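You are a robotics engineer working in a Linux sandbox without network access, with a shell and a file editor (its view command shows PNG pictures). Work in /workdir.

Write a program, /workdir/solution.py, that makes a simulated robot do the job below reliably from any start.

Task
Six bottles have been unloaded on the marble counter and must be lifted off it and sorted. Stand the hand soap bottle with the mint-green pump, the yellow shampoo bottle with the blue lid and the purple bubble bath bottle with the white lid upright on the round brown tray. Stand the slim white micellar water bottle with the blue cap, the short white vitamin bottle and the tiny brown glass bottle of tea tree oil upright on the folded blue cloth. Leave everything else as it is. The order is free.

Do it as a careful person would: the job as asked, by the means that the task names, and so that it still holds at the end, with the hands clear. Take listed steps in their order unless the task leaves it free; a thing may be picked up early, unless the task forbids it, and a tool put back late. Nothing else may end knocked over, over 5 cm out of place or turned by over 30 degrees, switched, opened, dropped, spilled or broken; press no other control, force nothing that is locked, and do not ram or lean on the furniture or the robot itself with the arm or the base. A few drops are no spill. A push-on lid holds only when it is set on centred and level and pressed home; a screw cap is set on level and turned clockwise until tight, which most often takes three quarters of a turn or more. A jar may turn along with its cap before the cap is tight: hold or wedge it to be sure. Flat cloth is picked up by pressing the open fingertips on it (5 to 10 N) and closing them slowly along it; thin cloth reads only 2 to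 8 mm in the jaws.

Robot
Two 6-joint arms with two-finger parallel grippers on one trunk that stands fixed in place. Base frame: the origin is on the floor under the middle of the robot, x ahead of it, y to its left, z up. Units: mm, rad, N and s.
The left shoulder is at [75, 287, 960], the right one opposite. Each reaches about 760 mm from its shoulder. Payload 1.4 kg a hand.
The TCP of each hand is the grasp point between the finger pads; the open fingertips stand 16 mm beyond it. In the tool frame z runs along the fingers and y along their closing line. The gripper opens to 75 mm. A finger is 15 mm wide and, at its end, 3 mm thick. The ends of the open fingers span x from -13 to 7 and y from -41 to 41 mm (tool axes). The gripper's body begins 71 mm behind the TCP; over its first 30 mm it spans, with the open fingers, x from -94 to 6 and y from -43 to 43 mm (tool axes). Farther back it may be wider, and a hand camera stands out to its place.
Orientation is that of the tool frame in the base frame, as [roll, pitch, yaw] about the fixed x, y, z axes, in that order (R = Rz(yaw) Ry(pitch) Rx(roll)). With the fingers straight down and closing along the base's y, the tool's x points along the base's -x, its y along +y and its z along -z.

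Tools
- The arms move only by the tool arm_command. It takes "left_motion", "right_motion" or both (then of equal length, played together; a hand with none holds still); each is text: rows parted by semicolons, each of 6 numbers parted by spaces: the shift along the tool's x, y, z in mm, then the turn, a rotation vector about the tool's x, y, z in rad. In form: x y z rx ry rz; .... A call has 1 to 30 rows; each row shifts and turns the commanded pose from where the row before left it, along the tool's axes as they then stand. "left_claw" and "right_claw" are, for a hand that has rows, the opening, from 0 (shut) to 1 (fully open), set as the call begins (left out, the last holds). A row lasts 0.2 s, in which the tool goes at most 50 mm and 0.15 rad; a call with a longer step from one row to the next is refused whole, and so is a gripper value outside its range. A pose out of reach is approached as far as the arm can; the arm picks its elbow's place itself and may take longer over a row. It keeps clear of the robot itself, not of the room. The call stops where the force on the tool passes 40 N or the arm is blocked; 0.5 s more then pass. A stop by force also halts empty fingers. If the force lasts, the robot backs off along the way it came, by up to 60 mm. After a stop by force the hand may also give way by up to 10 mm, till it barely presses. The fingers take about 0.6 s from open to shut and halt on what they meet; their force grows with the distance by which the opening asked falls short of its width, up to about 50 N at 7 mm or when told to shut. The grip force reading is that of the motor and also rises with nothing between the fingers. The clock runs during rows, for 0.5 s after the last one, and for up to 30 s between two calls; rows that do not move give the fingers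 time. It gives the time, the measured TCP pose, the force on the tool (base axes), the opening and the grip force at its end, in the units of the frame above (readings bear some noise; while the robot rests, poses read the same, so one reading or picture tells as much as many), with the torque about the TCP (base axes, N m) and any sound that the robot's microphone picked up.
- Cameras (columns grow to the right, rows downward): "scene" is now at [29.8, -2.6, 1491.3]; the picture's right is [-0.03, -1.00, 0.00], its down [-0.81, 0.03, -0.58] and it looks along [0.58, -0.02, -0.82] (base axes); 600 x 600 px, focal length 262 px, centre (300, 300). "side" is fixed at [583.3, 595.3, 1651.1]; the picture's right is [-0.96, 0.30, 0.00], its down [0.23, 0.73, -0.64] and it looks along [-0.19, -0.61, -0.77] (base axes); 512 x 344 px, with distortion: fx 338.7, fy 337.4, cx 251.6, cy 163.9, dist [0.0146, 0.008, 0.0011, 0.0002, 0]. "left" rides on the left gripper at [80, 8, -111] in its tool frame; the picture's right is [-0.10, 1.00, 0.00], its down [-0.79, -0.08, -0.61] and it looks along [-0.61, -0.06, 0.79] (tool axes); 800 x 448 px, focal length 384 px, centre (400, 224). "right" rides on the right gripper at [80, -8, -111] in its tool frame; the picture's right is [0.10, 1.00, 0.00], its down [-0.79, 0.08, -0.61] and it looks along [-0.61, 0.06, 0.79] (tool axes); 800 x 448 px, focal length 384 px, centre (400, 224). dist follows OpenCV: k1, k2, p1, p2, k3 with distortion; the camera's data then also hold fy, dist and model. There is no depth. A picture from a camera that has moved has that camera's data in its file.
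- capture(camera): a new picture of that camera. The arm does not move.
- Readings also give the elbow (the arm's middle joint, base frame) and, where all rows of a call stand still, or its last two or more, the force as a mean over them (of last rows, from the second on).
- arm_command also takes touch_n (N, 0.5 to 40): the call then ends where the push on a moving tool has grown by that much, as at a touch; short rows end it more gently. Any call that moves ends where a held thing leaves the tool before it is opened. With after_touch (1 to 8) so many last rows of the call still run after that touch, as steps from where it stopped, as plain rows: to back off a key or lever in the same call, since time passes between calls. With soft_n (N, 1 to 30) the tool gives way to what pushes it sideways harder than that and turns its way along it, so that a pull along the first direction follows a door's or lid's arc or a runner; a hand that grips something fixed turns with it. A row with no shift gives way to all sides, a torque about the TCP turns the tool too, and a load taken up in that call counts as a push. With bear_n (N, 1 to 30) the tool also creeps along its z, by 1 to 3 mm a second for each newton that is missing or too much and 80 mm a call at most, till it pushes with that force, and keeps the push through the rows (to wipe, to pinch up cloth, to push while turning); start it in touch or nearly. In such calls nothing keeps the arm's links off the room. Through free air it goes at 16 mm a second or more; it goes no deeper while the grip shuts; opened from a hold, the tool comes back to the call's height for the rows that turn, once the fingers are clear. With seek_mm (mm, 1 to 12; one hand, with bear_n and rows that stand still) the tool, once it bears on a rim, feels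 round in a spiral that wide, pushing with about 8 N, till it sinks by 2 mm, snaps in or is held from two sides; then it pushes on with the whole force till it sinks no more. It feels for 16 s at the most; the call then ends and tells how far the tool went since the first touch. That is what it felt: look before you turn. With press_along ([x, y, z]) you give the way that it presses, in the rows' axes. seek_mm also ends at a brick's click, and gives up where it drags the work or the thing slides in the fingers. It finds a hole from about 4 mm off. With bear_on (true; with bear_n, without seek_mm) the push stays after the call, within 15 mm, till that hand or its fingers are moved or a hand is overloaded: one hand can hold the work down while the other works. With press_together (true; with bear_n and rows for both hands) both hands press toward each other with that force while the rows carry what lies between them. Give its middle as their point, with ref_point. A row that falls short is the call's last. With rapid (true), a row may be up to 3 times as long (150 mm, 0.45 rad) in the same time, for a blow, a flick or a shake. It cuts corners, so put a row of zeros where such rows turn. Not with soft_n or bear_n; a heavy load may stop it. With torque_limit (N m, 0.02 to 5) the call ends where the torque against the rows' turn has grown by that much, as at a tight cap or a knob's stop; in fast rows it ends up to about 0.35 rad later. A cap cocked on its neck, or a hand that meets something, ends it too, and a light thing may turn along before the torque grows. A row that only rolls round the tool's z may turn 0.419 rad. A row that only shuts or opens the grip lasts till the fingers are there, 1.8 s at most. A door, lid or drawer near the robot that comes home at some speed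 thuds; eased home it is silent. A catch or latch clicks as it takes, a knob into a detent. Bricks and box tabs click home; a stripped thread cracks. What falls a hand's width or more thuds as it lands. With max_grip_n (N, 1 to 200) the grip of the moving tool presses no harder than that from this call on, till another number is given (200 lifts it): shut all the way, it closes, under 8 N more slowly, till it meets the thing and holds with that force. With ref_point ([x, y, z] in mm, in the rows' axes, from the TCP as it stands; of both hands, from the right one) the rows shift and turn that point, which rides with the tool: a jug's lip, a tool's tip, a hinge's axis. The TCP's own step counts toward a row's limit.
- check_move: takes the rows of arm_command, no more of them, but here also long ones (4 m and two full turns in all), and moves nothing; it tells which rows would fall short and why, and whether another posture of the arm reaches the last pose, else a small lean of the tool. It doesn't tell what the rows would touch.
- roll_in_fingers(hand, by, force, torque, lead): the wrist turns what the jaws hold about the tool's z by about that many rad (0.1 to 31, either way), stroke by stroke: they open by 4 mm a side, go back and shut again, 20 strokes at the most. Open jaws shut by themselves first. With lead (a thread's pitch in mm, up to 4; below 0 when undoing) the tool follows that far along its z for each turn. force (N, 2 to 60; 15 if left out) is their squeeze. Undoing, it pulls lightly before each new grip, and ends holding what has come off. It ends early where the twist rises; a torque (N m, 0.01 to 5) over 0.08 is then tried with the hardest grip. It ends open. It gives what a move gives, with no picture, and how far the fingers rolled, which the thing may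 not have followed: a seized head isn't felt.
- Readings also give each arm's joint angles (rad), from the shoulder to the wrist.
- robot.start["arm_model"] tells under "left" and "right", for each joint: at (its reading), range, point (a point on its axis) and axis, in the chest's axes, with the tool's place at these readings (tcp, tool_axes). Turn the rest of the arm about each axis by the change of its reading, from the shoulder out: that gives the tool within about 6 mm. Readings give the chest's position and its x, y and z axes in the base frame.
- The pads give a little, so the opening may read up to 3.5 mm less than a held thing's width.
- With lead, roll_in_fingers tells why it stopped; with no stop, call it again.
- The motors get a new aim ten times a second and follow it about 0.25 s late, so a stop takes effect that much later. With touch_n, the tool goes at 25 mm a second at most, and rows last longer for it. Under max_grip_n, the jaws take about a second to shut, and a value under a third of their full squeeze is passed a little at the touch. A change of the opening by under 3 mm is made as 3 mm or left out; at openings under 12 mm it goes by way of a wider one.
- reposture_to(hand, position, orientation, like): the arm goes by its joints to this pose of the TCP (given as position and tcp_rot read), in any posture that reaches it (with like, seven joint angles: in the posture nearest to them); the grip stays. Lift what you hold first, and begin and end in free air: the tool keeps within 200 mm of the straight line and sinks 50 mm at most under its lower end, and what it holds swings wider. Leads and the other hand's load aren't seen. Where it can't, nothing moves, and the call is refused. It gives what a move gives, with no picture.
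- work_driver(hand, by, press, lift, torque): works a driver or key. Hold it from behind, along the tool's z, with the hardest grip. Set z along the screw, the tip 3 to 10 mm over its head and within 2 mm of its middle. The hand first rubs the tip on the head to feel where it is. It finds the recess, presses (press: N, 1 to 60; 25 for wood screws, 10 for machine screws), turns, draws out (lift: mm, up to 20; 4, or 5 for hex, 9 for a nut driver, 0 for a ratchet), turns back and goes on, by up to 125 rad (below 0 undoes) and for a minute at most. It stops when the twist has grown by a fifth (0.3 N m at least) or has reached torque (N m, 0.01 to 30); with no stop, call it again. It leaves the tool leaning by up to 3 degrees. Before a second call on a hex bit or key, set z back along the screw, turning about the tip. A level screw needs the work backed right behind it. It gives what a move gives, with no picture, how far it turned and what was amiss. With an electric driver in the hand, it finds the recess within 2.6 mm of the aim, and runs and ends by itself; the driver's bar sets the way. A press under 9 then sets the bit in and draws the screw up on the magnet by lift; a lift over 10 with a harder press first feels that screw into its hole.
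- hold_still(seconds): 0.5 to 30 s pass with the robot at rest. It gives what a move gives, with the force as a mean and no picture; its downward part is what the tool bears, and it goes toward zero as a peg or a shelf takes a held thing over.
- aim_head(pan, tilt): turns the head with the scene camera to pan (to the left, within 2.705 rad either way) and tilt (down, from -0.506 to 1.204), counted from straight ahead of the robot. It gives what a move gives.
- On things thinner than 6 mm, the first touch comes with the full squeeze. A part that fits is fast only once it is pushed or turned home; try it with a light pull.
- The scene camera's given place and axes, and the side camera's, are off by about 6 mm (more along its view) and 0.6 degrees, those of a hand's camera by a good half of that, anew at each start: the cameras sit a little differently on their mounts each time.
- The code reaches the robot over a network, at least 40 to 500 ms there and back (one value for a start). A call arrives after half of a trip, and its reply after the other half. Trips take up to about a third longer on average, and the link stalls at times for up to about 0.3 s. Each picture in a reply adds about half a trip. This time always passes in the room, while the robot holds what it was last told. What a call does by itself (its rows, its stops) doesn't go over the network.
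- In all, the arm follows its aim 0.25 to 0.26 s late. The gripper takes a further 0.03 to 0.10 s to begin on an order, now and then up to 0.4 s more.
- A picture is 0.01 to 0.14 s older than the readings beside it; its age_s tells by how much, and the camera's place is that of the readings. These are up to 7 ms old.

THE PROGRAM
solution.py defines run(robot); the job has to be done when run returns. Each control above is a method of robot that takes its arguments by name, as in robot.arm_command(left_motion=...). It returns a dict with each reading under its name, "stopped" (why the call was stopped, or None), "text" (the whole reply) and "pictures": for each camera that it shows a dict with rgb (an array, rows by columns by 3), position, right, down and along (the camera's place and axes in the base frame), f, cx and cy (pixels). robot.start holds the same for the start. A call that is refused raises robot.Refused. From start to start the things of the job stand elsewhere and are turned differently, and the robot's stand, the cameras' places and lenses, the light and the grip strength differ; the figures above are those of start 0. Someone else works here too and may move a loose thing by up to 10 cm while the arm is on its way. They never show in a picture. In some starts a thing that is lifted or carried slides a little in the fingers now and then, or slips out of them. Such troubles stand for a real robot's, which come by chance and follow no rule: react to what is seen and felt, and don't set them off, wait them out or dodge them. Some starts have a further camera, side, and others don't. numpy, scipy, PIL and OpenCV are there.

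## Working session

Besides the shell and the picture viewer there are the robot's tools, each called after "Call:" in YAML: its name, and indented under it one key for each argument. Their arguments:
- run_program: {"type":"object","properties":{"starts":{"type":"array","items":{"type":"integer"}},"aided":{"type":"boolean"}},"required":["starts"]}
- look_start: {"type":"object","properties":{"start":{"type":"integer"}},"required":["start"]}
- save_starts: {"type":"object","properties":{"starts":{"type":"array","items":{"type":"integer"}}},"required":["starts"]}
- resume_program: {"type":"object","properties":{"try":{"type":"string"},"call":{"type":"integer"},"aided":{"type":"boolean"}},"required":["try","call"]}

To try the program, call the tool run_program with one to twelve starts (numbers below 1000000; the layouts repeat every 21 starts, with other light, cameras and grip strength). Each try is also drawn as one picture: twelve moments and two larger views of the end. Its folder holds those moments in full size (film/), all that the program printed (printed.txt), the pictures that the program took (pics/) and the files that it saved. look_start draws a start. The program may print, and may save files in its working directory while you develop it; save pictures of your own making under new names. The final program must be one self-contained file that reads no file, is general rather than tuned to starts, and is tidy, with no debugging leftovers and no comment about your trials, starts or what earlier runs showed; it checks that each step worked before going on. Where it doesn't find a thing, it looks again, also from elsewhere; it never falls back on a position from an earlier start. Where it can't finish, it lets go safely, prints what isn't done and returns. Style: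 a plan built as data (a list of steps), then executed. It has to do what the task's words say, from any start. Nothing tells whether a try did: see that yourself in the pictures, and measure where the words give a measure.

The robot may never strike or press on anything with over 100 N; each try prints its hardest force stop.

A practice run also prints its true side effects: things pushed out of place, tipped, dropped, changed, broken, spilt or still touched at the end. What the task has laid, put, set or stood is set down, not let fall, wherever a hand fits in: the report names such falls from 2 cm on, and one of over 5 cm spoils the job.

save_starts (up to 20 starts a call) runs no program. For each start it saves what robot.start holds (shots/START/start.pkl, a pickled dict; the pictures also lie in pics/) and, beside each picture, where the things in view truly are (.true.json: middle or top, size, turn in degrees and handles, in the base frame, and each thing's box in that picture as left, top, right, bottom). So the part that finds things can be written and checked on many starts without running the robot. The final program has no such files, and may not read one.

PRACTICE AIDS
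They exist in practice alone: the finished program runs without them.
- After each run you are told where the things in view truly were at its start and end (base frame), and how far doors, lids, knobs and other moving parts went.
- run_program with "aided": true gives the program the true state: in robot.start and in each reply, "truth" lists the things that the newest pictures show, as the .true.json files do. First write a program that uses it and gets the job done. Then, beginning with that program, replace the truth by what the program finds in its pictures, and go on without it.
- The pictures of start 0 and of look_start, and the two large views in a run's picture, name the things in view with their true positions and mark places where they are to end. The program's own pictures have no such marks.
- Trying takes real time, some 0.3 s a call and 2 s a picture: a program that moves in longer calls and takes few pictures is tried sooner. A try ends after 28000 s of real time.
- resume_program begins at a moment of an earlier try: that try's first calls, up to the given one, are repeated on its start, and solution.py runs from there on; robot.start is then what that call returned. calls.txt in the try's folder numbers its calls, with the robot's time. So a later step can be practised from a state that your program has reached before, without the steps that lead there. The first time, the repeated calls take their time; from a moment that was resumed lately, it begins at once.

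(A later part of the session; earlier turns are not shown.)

```bash
cd /workdir; cat src/25_shape.py src/26_view.py; sed -n 80,360p src/27_world.py
```

```text
# --------------------------------------------------------------------------
# Shapes. A pose is a pair: the middle of the foot, and the axes as columns.
# --------------------------------------------------------------------------

def moved(pose, twist):
    """A pose shifted by twist[:3] and turned about its own point by twist[3:]."""
    return pose[0] + twist[:3], turn(twist[3:]) @ pose[1]


def twist_between(a, b):
    return np.concatenate([b[0] - a[0], rotvec_of(b[1] @ a[1].T)])


def composed(frame, pose):
    return frame[0] + frame[1] @ pose[0], frame[1] @ pose[1]


def inverse(pose):
    return -pose[0] @ pose[1], pose[1].T


def relative(frame, pose):
    return composed(inverse(frame), pose)


class Shape:
    """The facets of a profile, and what an eye sees of them (in the shape's own frame)."""

    def __init__(self, profile, squareness=2, sides=64):
        lid = (profile[-1][0] + 0.01, 0.01, 0.01)
        rings, colours = [], []
        for low, high in zip(profile, (*profile[1:], lid)):
            count = int(np.ceil(max(high[0] - low[0], abs(high[1] - low[1]) / 3) / 5))
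            rings += list(np.linspace(low[:3], high[:3], count, endpoint=False))
            colours += [low[3]] * count
        self.rings, self.colours, self.squareness = np.array([*rings, lid]), np.array(colours), squareness
        section = level(np.linspace(0, 2 * np.pi, sides + 1))
        section /= np.linalg.norm(section, squareness, axis=1, keepdims=True)
        corners = self.rings[:, None, [1, 2, 0]] * (section + UP)
        self.corners = corners
        self.middles = (corners[:-1, :-1] + corners[1:, :-1] + corners[:-1, 1:] + corners[1:, 1:]) / 4
        self.areas = np.cross(corners[:-1, 1:] - corners[1:, :-1], corners[1:, 1:] - corners[:-1, :-1]) / 2
        self.height, self.radius = lid[0], np.linalg.norm(corners[..., :2], axis=-1).max()
        is_round = squareness == 2 and profile[1][1] == profile[1][2]
        self.yaws = [0.0] if is_round else np.linspace(0, np.pi if squareness == 2 else np.pi / 2, 4, endpoint=False)

    def hides(self, points, eye):
        """Whether the shape lies between these points and the eye."""
        rays = unit(eye - points)
        flat = np.maximum(np.linalg.norm(rays[:, :2], axis=1), 1e-3)
        nearest = -dot(points[:, :2], rays[:, :2]) / flat ** 2
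        first = np.maximum(nearest - self.radius / flat, 1.0)
        last = np.minimum.reduce([nearest + self.radius / flat, np.linalg.norm(eye - points, axis=1),
                                  np.where(rays[:, 2] > 1e-3, (self.height - points[:, 2]) / (rays[:, 2] + 1e-9), 1e4)])
        probes = points[:, None] + rays[:, None] * np.linspace(first, last, 20, axis=1)[..., None]
        halves = np.stack([np.interp(probes[..., 2], self.rings[:, 0], self.rings[:, i], 0, 0) for i in (1, 2)], -1)
        inside = np.linalg.norm(probes[..., :2] / np.maximum(halves - 0.8, 1e-3), self.squareness, axis=-1) < 1
        return inside.any(1) & (last > first)

    def outline(self, eye):
        """The visible edges: their middles, their spans, the ways outward and the colours inside."""
        facing = dot(self.areas, eye - self.middles) > 0
        ring_a, side_a = np.nonzero(facing != np.roll(facing, 1, axis=1))
        ring_b, side_b = np.nonzero(facing != np.vstack([np.zeros_like(facing[:1]), facing[:-1]]))
        starts = np.concatenate([self.corners[ring_a, side_a], self.corners[ring_b, side_b]])
        spans = np.concatenate([self.corners[ring_a + 1, side_a], self.corners[ring_b, side_b + 1]]) - starts
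        ring = np.concatenate([ring_a, ring_b - ~facing[ring_b, side_b]])
        side = np.concatenate([side_a - ~facing[ring_a, side_a], side_b])
        points = starts + spans / 2
        outward = unit(np.cross(spans, eye - points))
        outward *= np.sign(dot(outward, points - self.middles[ring, side]))[:, None]
        seen = ~self.hides(points, eye)
        return points[seen], spans[seen], outward[seen], self.colours[ring[seen]]

    def patches(self, eye, count=18):
        """Points spread over the visible faces: points, colours, and weights that favour small parts."""
        shown = np.maximum(dot(self.areas, unit(eye - self.middles)) - 0.3 * np.linalg.norm(self.areas, axis=-1), 0)
        points, colours, weights = [], [], []
        for colour in np.unique(self.colours):
            summed = np.cumsum(shown * (self.colours == colour)[:, None])
            shares = (np.arange(count) + np.arange(1, count + 1) * 0.618 % 1) / count
            points.append(self.middles.reshape(-1, 3)[np.searchsorted(summed, shares * summed[-1])])
            colours += [colour] * count
            weights += [summed[-1] ** 0.3] * count
        points, colours, weights = np.concatenate(points), np.array(colours), np.array(weights)
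        seen = (weights > 0) & ~self.hides(points, eye)
        return points[seen], colours[seen], weights[seen] / max(weights[seen].sum(), 1e-9)

    def skin(self, eye):
        """A close net of points on the side that faces the eye."""
        heights = np.arange(2, self.height - 2, 0.7)
        halves = np.stack([np.interp(heights, self.rings[:, 0], self.rings[:, i]) for i in (1, 2, 0)], -1)
        middle = np.arctan2(eye[1] * self.rings[1, 2], eye[0] * self.rings[1, 1])
        return (halves[:, None] * (level(middle + np.linspace(-0.95, 0.95, 19)) + UP)).reshape(-1, 3)

    def stencil(self, eye):
        """Points that should show a colour (weight above 0) and points just outside that should not."""
        inner, inner_colours, inner_weights = self.patches(eye)
        points, spans, outward, colours = self.outline(eye)
        outer = points + outward * max(6.0, 0.12 * self.radius)
        free = ~self.hides(outer + 400 * unit(outer - eye), eye)
        summed = np.cumsum(np.linalg.norm(spans, axis=1) * free)
        chosen = np.searchsorted(summed, np.linspace(0.01, 0.99, 36) * summed[-1])
        return (np.concatenate([inner, outer[chosen]]), np.concatenate([inner_colours, colours[chosen]]),
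                np.concatenate([inner_weights, np.full(len(chosen), -0.8 / len(chosen))]))


SHAPES = {**{b.name: Shape(b.profile) for b in BOTTLES.values()},
          **{g.name: Shape(g.profile, g.squareness) for g in GOALS.values()}}


# --------------------------------------------------------------------------
# Finding a shape in a picture
# --------------------------------------------------------------------------

def sample(image, pixels):
    """An image's values at these (fractional) pixels; 0 outside."""
    flat = pixels.reshape(-1, 2).astype(np.float32)
    block = np.concatenate([flat, np.zeros((512 - len(flat) % 512, 2), np.float32)]).reshape(-1, 512, 2)
    values = cv2.remap(image, block, None, cv2.INTER_LINEAR, borderMode=cv2.BORDER_CONSTANT)
    return values.reshape(-1, *image.shape[2:])[:len(flat)].reshape(*pixels.shape[:-1], *image.shape[2:])


def camera_pose(picture):
    axes = np.stack([picture['right'], picture['down'], picture['along']], axis=1)
    return np.array(picture['position'], float), Rotation.from_matrix(axes).as_matrix()


@dataclass
class Sighting:
    """A shape fitted to a picture."""
    pose: tuple
    firmness: np.ndarray    # information matrix of the pose's twist, from the picture alone
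    pull: np.ndarray        # the matching information vector, counted from the expected pose
    share: float            # of the outline that is in view
    edge: float             # how much of that lies on edges in the picture
    colour: float           # how well the colours inside agree

    @property
    def match(self):
        return self.edge * self.colour ** 0.25

    @property
    def proof(self):
        """How sure it is that this is the thing, when nothing else speaks for it."""
        return self.edge * self.colour * np.sqrt(self.share)

    @property
    def claim(self):
        """The proof that another thing needs to take this one's place."""
        return self.edge * self.colour + 0.03


class View:
    """A picture, with the pose of its camera."""

    def __init__(self, picture, pose):
        self.pose = pose
        self.focal, self.centre = picture['f'], np.array([picture['cx'], picture['cy']]) - 0.5
        self.image = cv2.GaussianBlur(np.asarray(picture['rgb'], np.float32), (0, 0), 0.8)
        self.free = np.ones(self.image.shape[:2], np.float32)
        self.blockers = {}      # name: pose, of the bottles that may hide others
        self.tints = {}
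        red, green, blue = np.moveaxis(np.log(self.image + 10), -1, 0)
        self.hues = np.stack([(red + green + blue) / 3, red - blue, green - (red + blue) / 2], -1)

    def project(self, points):
        local = (points - self.pose[0]) @ self.pose[1]
        return self.centre + self.focal * local[..., :2] / np.maximum(local[..., 2:], 1.0)

    def cover(self, parts):
        """Leave out the convex parts of the robot that have these corners."""
        mask = np.zeros(self.free.shape, np.uint8)
        for corners in parts:
            cv2.fillConvexPoly(mask, cv2.convexHull(self.project(corners).astype(np.int32)), 1)
        self.free = 1 - cv2.dilate(mask, np.ones((9, 9), np.uint8)).astype(np.float32)

    def background(self):
        """The hue of the marble, which fills most of the brighter half of any picture."""
        hues = self.hues[::4, ::4][self.free[::4, ::4] > 0]
        return np.median(hues[hues[:, 0] >= np.median(hues[:, 0])], axis=0)

    def balance(self, background):
        hues = self.hues - background.astype(np.float32)
        self.hues = hues @ np.array([[1, 0.2, 0], [0, 1, -0.26], [0, 0, 1]], np.float32)

    def tint(self, colour):
        """For each pixel, the chance that it shows this colour (or one of several)."""
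        def density(name):
            mean, spread = np.array(COLOURS[name], np.float32)
            return (1 + (((self.hues - mean) / spread) ** 2).sum(-1) / 8) ** -5.5 / spread.prod()

        if colour not in self.tints:
            own = sum(density(name) for name in colour.split())
            self.tints[colour] = own / (own + density('marble') + 4) * self.free
        return self.tints[colour]

    def tints_at(self, colours, pixels):
        values = np.zeros(pixels.shape[:-1], np.float32)
        for colour in np.unique(colours):
            values[colours == colour] = sample(self.tint(colour), pixels[colours == colour])
        return values

    def level_steps(self):
        """How the colour changes down the picture, which shows labels and seams but hardly any shading."""
        logs = np.log(cv2.GaussianBlur(self.image, (0, 0), 3.0, sigmaY=1.5) + 10)
        steps = np.gradient(logs, axis=0)
        steps -= cv2.GaussianBlur(steps, (0, 0), 1.0, sigmaY=8.0)
        return steps / (np.linalg.norm(steps, axis=-1, keepdims=True) + 0.04) * self.free[..., None]

    def eye_for(self, pose):
        return (self.pose[0] - pose[0]) @ pose[1]

    def visible(self, points, name):
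        pixels = self.project(points)
        border = np.minimum(pixels, self.free.shape[::-1] - pixels).min(-1)
        seen = (border > 4) & (sample(self.free, pixels) > 0.99) & ((points - self.pose[0]) @ self.pose[1][:, 2] > 40)
        for other, pose in self.blockers.items():
            if other != name and seen.any():
                seen[seen] = ~SHAPES[other].hides((points[seen] - pose[0]) @ pose[1], self.eye_for(pose))
        return seen

    def scan(self, name, pose, shifts):
        """How well the colours agree with the shape at this pose, for each of some shifts."""
        points, colours, weights = SHAPES[name].stencil(self.eye_for(pose))
        points = (points @ pose[1].T + pose[0])[:, None] + shifts
        return weights @ self.tints_at(colours, self.project(points))

    def contour(self, name, pose):
        """The visible outline: points, pixels, normals, lengths, colours, and the share in view."""
        points, spans, outward, colours = SHAPES[name].outline(self.eye_for(pose))
        points, spans, outward = points @ pose[1].T + pose[0], spans @ pose[1].T, outward @ pose[1].T
        pixels = self.project(points)
        along = self.project(points + spans / 2) - self.project(points - spans / 2) + 1e-6
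        normals = unit(along)[:, ::-1] * [1, -1]
        normals *= np.sign(dot(normals, self.project(points + outward) - pixels))[:, None]
        seen, sizes = self.visible(points, name), np.linalg.norm(spans, axis=1)
        lengths = np.linalg.norm(along, axis=1)
        return points[seen], pixels[seen], normals[seen], lengths[seen], colours[seen], sizes[seen].sum() / sizes.sum()

    def edges(self, pixels, normals, reach, per_pixel=1):
        """Offsets along the normals, and from 0 to 1 how much of an edge lies at each."""
        offsets = np.arange(-(reach + 1) * per_pixel, (reach + 1) * per_pixel + 1) / per_pixel
        line, along = pixels[:, None] + offsets[:, None] * normals[:, None], normals[:, None, ::-1] * [1, -1]
        values = sum(sample(self.image, line + aside * along) for aside in (-2, 0, 2)) / 3
        outer, inner = values[:, 2 * per_pixel:], values[:, :-2 * per_pixel]
        step = (outer - inner) / ((outer + inner).mean(-1, keepdims=True) / 2 + 25)
        strength = np.sqrt(step.mean(-1) ** 2 + 9 * step.var(-1))
        peak = cv2.dilate(strength, np.ones((1, 4 * per_pixel + 1), np.uint8)) + 1e-6
        return offsets[per_pixel:-per_pixel], (strength / peak) ** 4 * peak ** 2 / (peak ** 2 + 0.06 ** 2)

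    def fit(self, name, start, expected, doubt):
        """Draw the outline onto the picture's edges, given the expected pose and its covariance."""
        prior, pose = np.linalg.inv(doubt), start
        scale = self.focal / np.linalg.norm(start[0] + start[1][:, 2] * SHAPES[name].height / 2 - self.pose[0])
        for blur in np.geomspace(np.clip(2.5 * scale, 1.5, 6), 0.8, 8):
            points, pixels, normals, lengths, colours, share = self.contour(name, pose)
            if lengths.sum() < 25:
                return None
            per_pixel = 1 if blur > 1.6 else 2
            offsets, strength = self.edges(pixels, normals, int(2.5 * blur) + 1, per_pixel)
            inside, outside = (self.tints_at(colours, pixels[:, None] + (offsets + d)[:, None] * normals[:, None])
                               for d in (-2.5, 2.5))
            strength *= 0.35 + 0.65 * np.clip(inside - 0.7 * outside, 0, 1)
            odds = strength * np.exp(-0.5 * (offsets / blur) ** 2) / per_pixel
            total = odds.sum(1) + 1e-9
            weights = total / (total + 0.2) * lengths / 8 / max(blur, 1) ** 2
            local = (points - self.pose[0]) @ self.pose[1]
            slopes = np.column_stack([normals, -dot(normals, local[:, :2] / local[:, 2:])]) * self.focal / local[:, 2:]
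            slopes = slopes @ self.pose[1].T
            rows = np.hstack([slopes, np.cross(points - pose[0], slopes)])
            firmness = rows.T @ (weights[:, None] * rows)
            off = twist_between(expected, pose)
            pull = rows.T @ (weights * (odds @ offsets) / total) + firmness @ off
< truncated lines 275-276 >
... == colours) @ lengths + 10) ** 0.6
        edge = weights @ self.edges(pixels, normals, 1)[1].max(1) / weights.sum()
        return Sighting(pose, firmness, pull, share, edge, self.colour_match(name, pose))

    def colour_match(self, name, pose):
        points, colours, weights = SHAPES[name].patches(self.eye_for(pose), 40)
        points = points @ pose[1].T + pose[0]
        weights = weights * self.visible(points, name)
        return weights @ self.tints_at(colours, self.project(points)) / (weights.sum() + 0.02)


        """What a stance must be raised by, because the bottle hangs lower than planned."""
        return np.array([0, 0, self.grip_z - self.bottle.grip_z, 0, 0])

    def watch(self, view, tool):
        """Take in a picture of the hand's camera, made with the tool at this pose."""
        steps = view.level_steps()
        if self.marks is None:
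            point, axes = composed(tool, self.gripped)
            skin = SHAPES[self.bottle.name].skin(view.eye_for((point, axes)))
            looks = sample(steps, view.project(skin @ axes.T + point))
            strongest = np.argsort(-dot(looks, looks))[:500]
            self.marks, self.looks = skin[strongest], looks[strongest] / np.linalg.norm(looks[strongest])
            return
        slides, found = np.arange(-5, 60, 0.5), []
        for tip in np.radians(np.arange(-16, 16.1, 1)):
            point, axes = composed(tool, self.pose_for(0, tip))
            looks = sample(steps, view.project(self.marks @ axes.T + point - slides[:, None, None] * axes[:, 2]))
            scores = (looks * self.looks).sum((1, 2)) / np.sqrt((looks ** 2).sum((1, 2)) + 1)
            found.append((scores.max() - 0.4 * abs(tip), slides[scores.argmax()], tip))
        likeness, slide, tip = max(found)
        if likeness > 0.3:
            self.slide, self.tip = slide, tip


class World:
    """A Kalman filter over the things' poses and the errors of the hands and the scene camera."""

    def __init__(self):
        doubts = {'left': HAND_DOUBT, 'right': HAND_DOUBT, 'scene': SCENE_DOUBT, **{n: np.ones(6) for n in SHAPES}}
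        ends = np.cumsum([len(d) for d in doubts.values()])
        self.block = {name: np.arange(end - len(d), end) for (name, d), end in zip(doubts.items(), ends)}
        self.cov = np.diag(np.concatenate(list(doubts.values())) ** 2)
        self.errors = {camera: np.zeros(len(doubts[camera])) for camera in ('left', 'right', 'scene')}
        self.poses = {}         # of the things that stand somewhere
        self.missed = set()     # things that were not where they were last seen
        self.seen = {}          # the sightings in the newest picture
        self.backgrounds = {camera: [] for camera in self.errors}

    def knows(self, name):
        return name in self.poses and name not in self.missed

    def foot(self, name):
        return self.poses[name][0]

    def true_pose(self, side, read):
        return moved(read, hand_error_map(side, read) @ self.errors[side])

    def read_pose(self, side, true):
        read = true
        for _ in range(3):
            read = moved(true, -hand_error_map(side, read) @ self.errors[side])
        return read

    def loosen(self, indices, spread):
        self.cov[indices], self.cov[:, indices] = 0, 0
        self.cov[indices, indices] = np.square(spread)

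    def floor_at(self, points):
        """The height of what a bottle would stand on at these places."""
        floor = np.full(points.shape[:-1], COUNTER_Z)
        for goal in GOALS.values():
            if goal.name in self.poses:
                point, axes = self.poses[goal.name]
                local = ((points - point) @ axes)[..., :2] / goal.profile[0][1:3]
                floor = floor + goal.floor * (np.linalg.norm(local, goal.squareness, axis=-1) < 1)
        return floor

    def put(self, name, pose, spread):
        """Take a thing to stand about here, forgetting where it stood before."""
        floor = self.floor_at(pose[0]) if name in BOTTLES else COUNTER_Z
        self.poses[name] = np.array([*pose[0][:2], floor]), turn(np.arctan2(pose[1][1, 0], pose[1][0, 0]) * UP)
        soft = 3 if floor > COUNTER_Z + 10 else 1
        self.loosen(self.block[name], [spread, spread, 0.5 * soft, 0.003 * soft, 0.003 * soft, 0.5])
        self.missed.discard(name)

    def observe(self, side, picture, read, mount, opening, load=None, wanted=None):
        """Take in a picture of a hand's camera, which sits at mount on a tool with the read pose.

        A thing is missed if it is not found though it should be in plain
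        view; for the wanted thing it is enough that a part should show.
        """
        self.errors[side][9:] = 0
        self.loosen(self.block[side][9:], HAND_DOUBT[9:])
        self.cov[self.block[side], self.block[side]] += (0.04 * HAND_DOUBT) ** 2
        shot = Shot(self, side, picture, read, mount, hand_error_map(side, read), load)
        shot.begin([corners @ shot.frame[1].T + shot.frame[0] for corners in hand_parts(side, opening)])
        if load is not None:
            load.watch(shot.view, shot.frame)
        names = [name for name in SHAPES if load is None or name != load.bottle.name]
        astray = [name for name in names if self.knows(name) and not shot.follow(name)]
        for name in filter(self.knows, astray):
            share = shot.share_in_view(name)
            plain = share > 0.6 and np.linalg.norm(self.foot(name) - shot.view.pose[0]) < 600
            if share < 0.3 or shot.follow(name) or shot.search(name, self.foot(name)):
                continue
            if plain or name == wanted:
                self.missed.add(name)
        for name in names:
            if not self.knows(name) and shot.view.pose[0][2] > SEARCH_FROM_Z:
                shot.search(name)

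    def observe_scene(self, picture, robot_parts, names):
        """Look for these goals or lost things in a picture of the scene camera."""
        shot = Shot(self, 'scene', picture, camera_pose(picture), (np.zeros(3), np.eye(3)), np.eye(6))
        shot.begin(robot_parts)
        for name in names:
            if self.knows(name):
                shot.track(name)
            else:
                shot.search(name)

    def update(self, rows, firmness, pull):
        gain = self.cov @ rows.T @ np.linalg.inv(np.eye(6) + firmness @ rows @ self.cov @ rows.T)
        step = gain @ pull
        self.cov -= gain @ firmness @ rows @ self.cov
        self.cov = (self.cov + self.cov.T) / 2
        for camera in self.errors:
            self.errors[camera] += step[self.block[camera]]
        for name in self.poses:
            self.poses[name] = moved(self.poses[name], step[self.block[name]])


class Shot:
    """The work on one picture: follow the known things, search for the others, and tell the filter."""

    def __init__(self, world, camera, picture, read, mount, error_map, load=None):
        self.world, self.camera, self.read, self.mount, self.error_map = world, camera, read, mount, error_map
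        self.view, self.load = View(picture, composed(self.frame, mount)), load

    @property
    def frame(self):
        return moved(self.read, self.error_map @ self.world.errors[self.camera])

    def begin(self, robot_parts):
        """Leave the robot out of the picture, take off the colour cast, and allow for a little drift."""
        world, backgrounds = self.world, self.world.backgrounds[self.camera]
        self.view.cover(robot_parts)
        backgrounds.append(self.view.background())
        self.view.balance(np.array([backgrounds[-1][0], *np.median(backgrounds, axis=0)[1:]]))
        world.seen = {}
        for name in world.poses:
            drift = world.block[name][[0, 1, 5]]
            world.cov[drift, drift] += np.square([0.7, 0.7, 0.05])

    def refresh(self, without=()):
        self.view.pose = composed(self.frame, self.mount)
        self.view.blockers = {n: self.world.poses[n] for n in BOTTLES if self.world.knows(n) and n not in without}
        if self.load is not None:
            self.view.blockers[self.load.bottle.name] = composed(self.frame, self.load.pose)

    def rows(self, name, point):
        """How the filter's errors show in a thing's apparent twist."""
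        lever = np.eye(6)
        lever[:3, 3:] = np.cross(np.eye(3), point - self.frame[0]).T
        rows = np.zeros((6, len(self.world.cov)))
        rows[:, self.world.block[name]] = np.eye(6)
        rows[:, self.world.block[self.camera]] = -lever @ self.error_map
        return rows

    def model_error(self, name, point):
        """Covariance of what the best fit is off by, because the shape is only nearly right."""
        ray = point - self.view.pose[0]
        shift, depth, tilt = (0.6, 0.008, 0.008) if name in BOTTLES else (3.0, 0.04, 0.1)
        error = np.diag(np.square([shift, shift, shift, tilt, tilt, 0.05]))
        error[:3, :3] += np.outer(ray, ray) * depth ** 2
        return error

    def doubt(self, name):
        """Covariance of where a thing is expected to appear."""
        rows = self.rows(name, self.world.foot(name))
        return rows @ self.world.cov @ rows.T + np.diag(np.square([2, 2, 2, 0.005, 0.005, 0.03]))

    def fuse(self, name, sighting):
        point = self.world.foot(name)
        soften = np.linalg.inv(np.eye(6) + sighting.firmness @ self.model_error(name, point))
        self.world.update(self.rows(name, point), soften @ sighting.firmness, soften @ sighting.pull)
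        self.world.seen[name] = sighting

    def best_fit(self, name, reach):
        """The best of the fits that start from the expected pose and from where the colours agree best."""
        expected, doubt = self.world.poses[name], self.doubt(name)
        steps = np.linspace(-1, 1, 11)
        shifts = grid_of(reach * steps, reach * steps, 2 * np.sqrt(doubt[2, 2]) * steps[::2])
        scores = self.view.scan(name, expected, shifts) - 0.03 * np.linalg.norm(shifts, axis=1) / reach
        starts = [expected, (expected[0] + shifts[scores.argmax()], expected[1])]
        fits = [self.view.fit(name, start, expected, 3 * doubt) for start in starts]
        return max(filter(None, fits), key=lambda s: s.match, default=None)

    def share_in_view(self, name, without=()):
        """How much of a thing should show; a flat thing seen at a low angle counts as hidden."""
        self.refresh(without)
        pose = self.world.poses[name]
        if name in GOALS and unit(self.view.pose[0] - pose[0])[2] < 0.42:
            return 0.0
        return self.view.contour(name, pose)[-1]

    def follow(self, name):
        """Look for a thing where it is expected; tells whether it is there."""
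        expected, doubt = self.world.poses[name], self.doubt(name)
        if self.share_in_view(name) < 0.25:
            return False
        sighting = self.best_fit(name, max(10.0, 2.5 * np.sqrt(doubt[0, 0] + doubt[1, 1])))
        if sighting is None or sighting.match < 0.6:
            return False
        off = twist_between(expected, sighting.pose)[:3]
        if off @ np.linalg.solve((doubt + 3 * self.model_error(name, expected[0]))[:3, :3], off) > 16:
            return False
        self.fuse(name, sighting)
        return True

    def track(self, name):
        """Follow a goal that may be half hidden and may have been moved, first by the area of its colour."""
        self.refresh()
        (point, axes), doubt = self.world.poses[name], self.doubt(name)
        patches, colours, _ = SHAPES[name].patches(self.view.eye_for((point, axes)), 400)
        shifts = grid_of(range(-120, 121, 4), range(-120, 121, 4))
        pixels = self.view.project((patches @ axes.T + point)[:, None] + shifts)
        scores = sample(self.view.tint(colours[0]) - self.view.free / 2, pixels).mean(0)
        shift, gain = shifts[scores.argmax()], scores.max() - scores[len(scores) // 2]
        if gain > 0.045 and np.linalg.norm(shift) > 10 + 2.5 * np.sqrt(doubt[0, 0] + doubt[1, 1]):
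            self.world.put(name, (point + shift, axes), 10)
        self.follow(name)

    def candidates(self, name, around):
        """The few standing poses at which the colours agree best with a thing."""
        world, shape = self.world, SHAPES[name]
        step = 5.0 if name in BOTTLES else 10.0
        offsets = np.arange(step / 2 - 60, 60, step)
        found = []
        for middle in grid_of(*(range(low + 60, high, 120) for low, high in (SEARCH_X, SEARCH_Y))):
            if around is not None and np.abs(middle - around)[:2].max() > 190:
                continue
            feet = middle + grid_of(offsets, offsets)
            feet[:, 2] = world.floor_at(feet) if name in BOTTLES else COUNTER_Z
            waists = feet + shape.height / 2 * UP
            in_picture = sample(self.view.free + 1, self.view.project(waists)) > 0
            feet = feet[in_picture & (np.linalg.norm(waists - self.view.pose[0], axis=1) > 0.9 * shape.height)]
            for yaw in shape.yaws if len(feet) else []:
                pose = feet.mean(0), turn(yaw * UP)
                scores = self.view.scan(name, pose, feet - pose[0])
                found += [(scores[i], feet[i], pose[1]) for i in np.argsort(-scores)[:40] if scores[i] > 0.15]
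        chosen = []
        for score, foot, axes in sorted(found, key=lambda f: -f[0]):
            if len(chosen) < 4 and all(np.linalg.norm(foot - c[0]) > 18 or (axes != c[1]).any() for c in chosen):
                chosen.append((foot, axes))
        return chosen

    def rivals(self, name, point):
        """The other bottles that are believed to stand at this place."""
        others = [other for other in BOTTLES if other != name and name in BOTTLES and self.world.knows(other)]
        return [other for other in others if np.linalg.norm(self.world.foot(other) - point)
                < 0.8 * (SHAPES[name].radius + SHAPES[other].radius)]

    def search(self, name, around=None):
        """Look for a thing all over the counter, or around a place; tells whether it was found."""
        self.refresh()
        world, best, best_proof = self.world, None, 0.52
        before = dict(world.poses), set(world.missed), world.cov.copy()
        for pose in self.candidates(name, around):
            rivals = self.rivals(name, pose[0])
            world.put(name, pose, 25)
            sighting = self.best_fit(name, 10.0) if self.share_in_view(name, rivals) > 0.3 else None
            claims = [world.seen[rival].claim if rival in world.seen else 0.7 for rival in rivals]
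            if sighting is not None and sighting.proof > max([best_proof, *claims]):
                best, best_proof = (pose, sighting, rivals), sighting.proof
        world.poses, world.missed, world.cov = before
        if best is None:
            return False
        pose, sighting, rivals = best
        for rival in rivals:
            del world.poses[rival]
        world.put(name, pose, 25)
        self.fuse(name, sighting)
        return True
```

```bash
cd /workdir; grep -c "log(" solution.py; md5sum solution.py; tail -22 solution.py
```

```text
2
9f296cfda753214c5ef09b23b025fc68  solution.py
    for transfer in transfers:
        steps += [Step(Job.size_up, transfer), *(Step(action, transfer.bottle) for action in HANDLING)]
    return steps + [Step(Job.inspect, goal) for goal in GOALS.values()]


def run(robot):
    job, idle_rounds = Job(robot), 0
    try:
        job.execute(SURVEY)
        for _ in range(MAX_ROUNDS):
            job.execute(SEARCH)
            transfers = plan_transfers(job.movable(), job.feet())
            idle_rounds += not transfers
            if job.execute(sorting_plan(transfers)) and not job.undone() or idle_rounds == 2:
                break
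    finally:
        job.let_go()
        job.execute([Step(Job.park, job.arm.side)])
    for bottle in job.undone():
        print(f'Not done: the {bottle.name} bottle does not stand on the {bottle.goal}.')
    if not job.undone():
        print('All six bottles stand in their places.')
```

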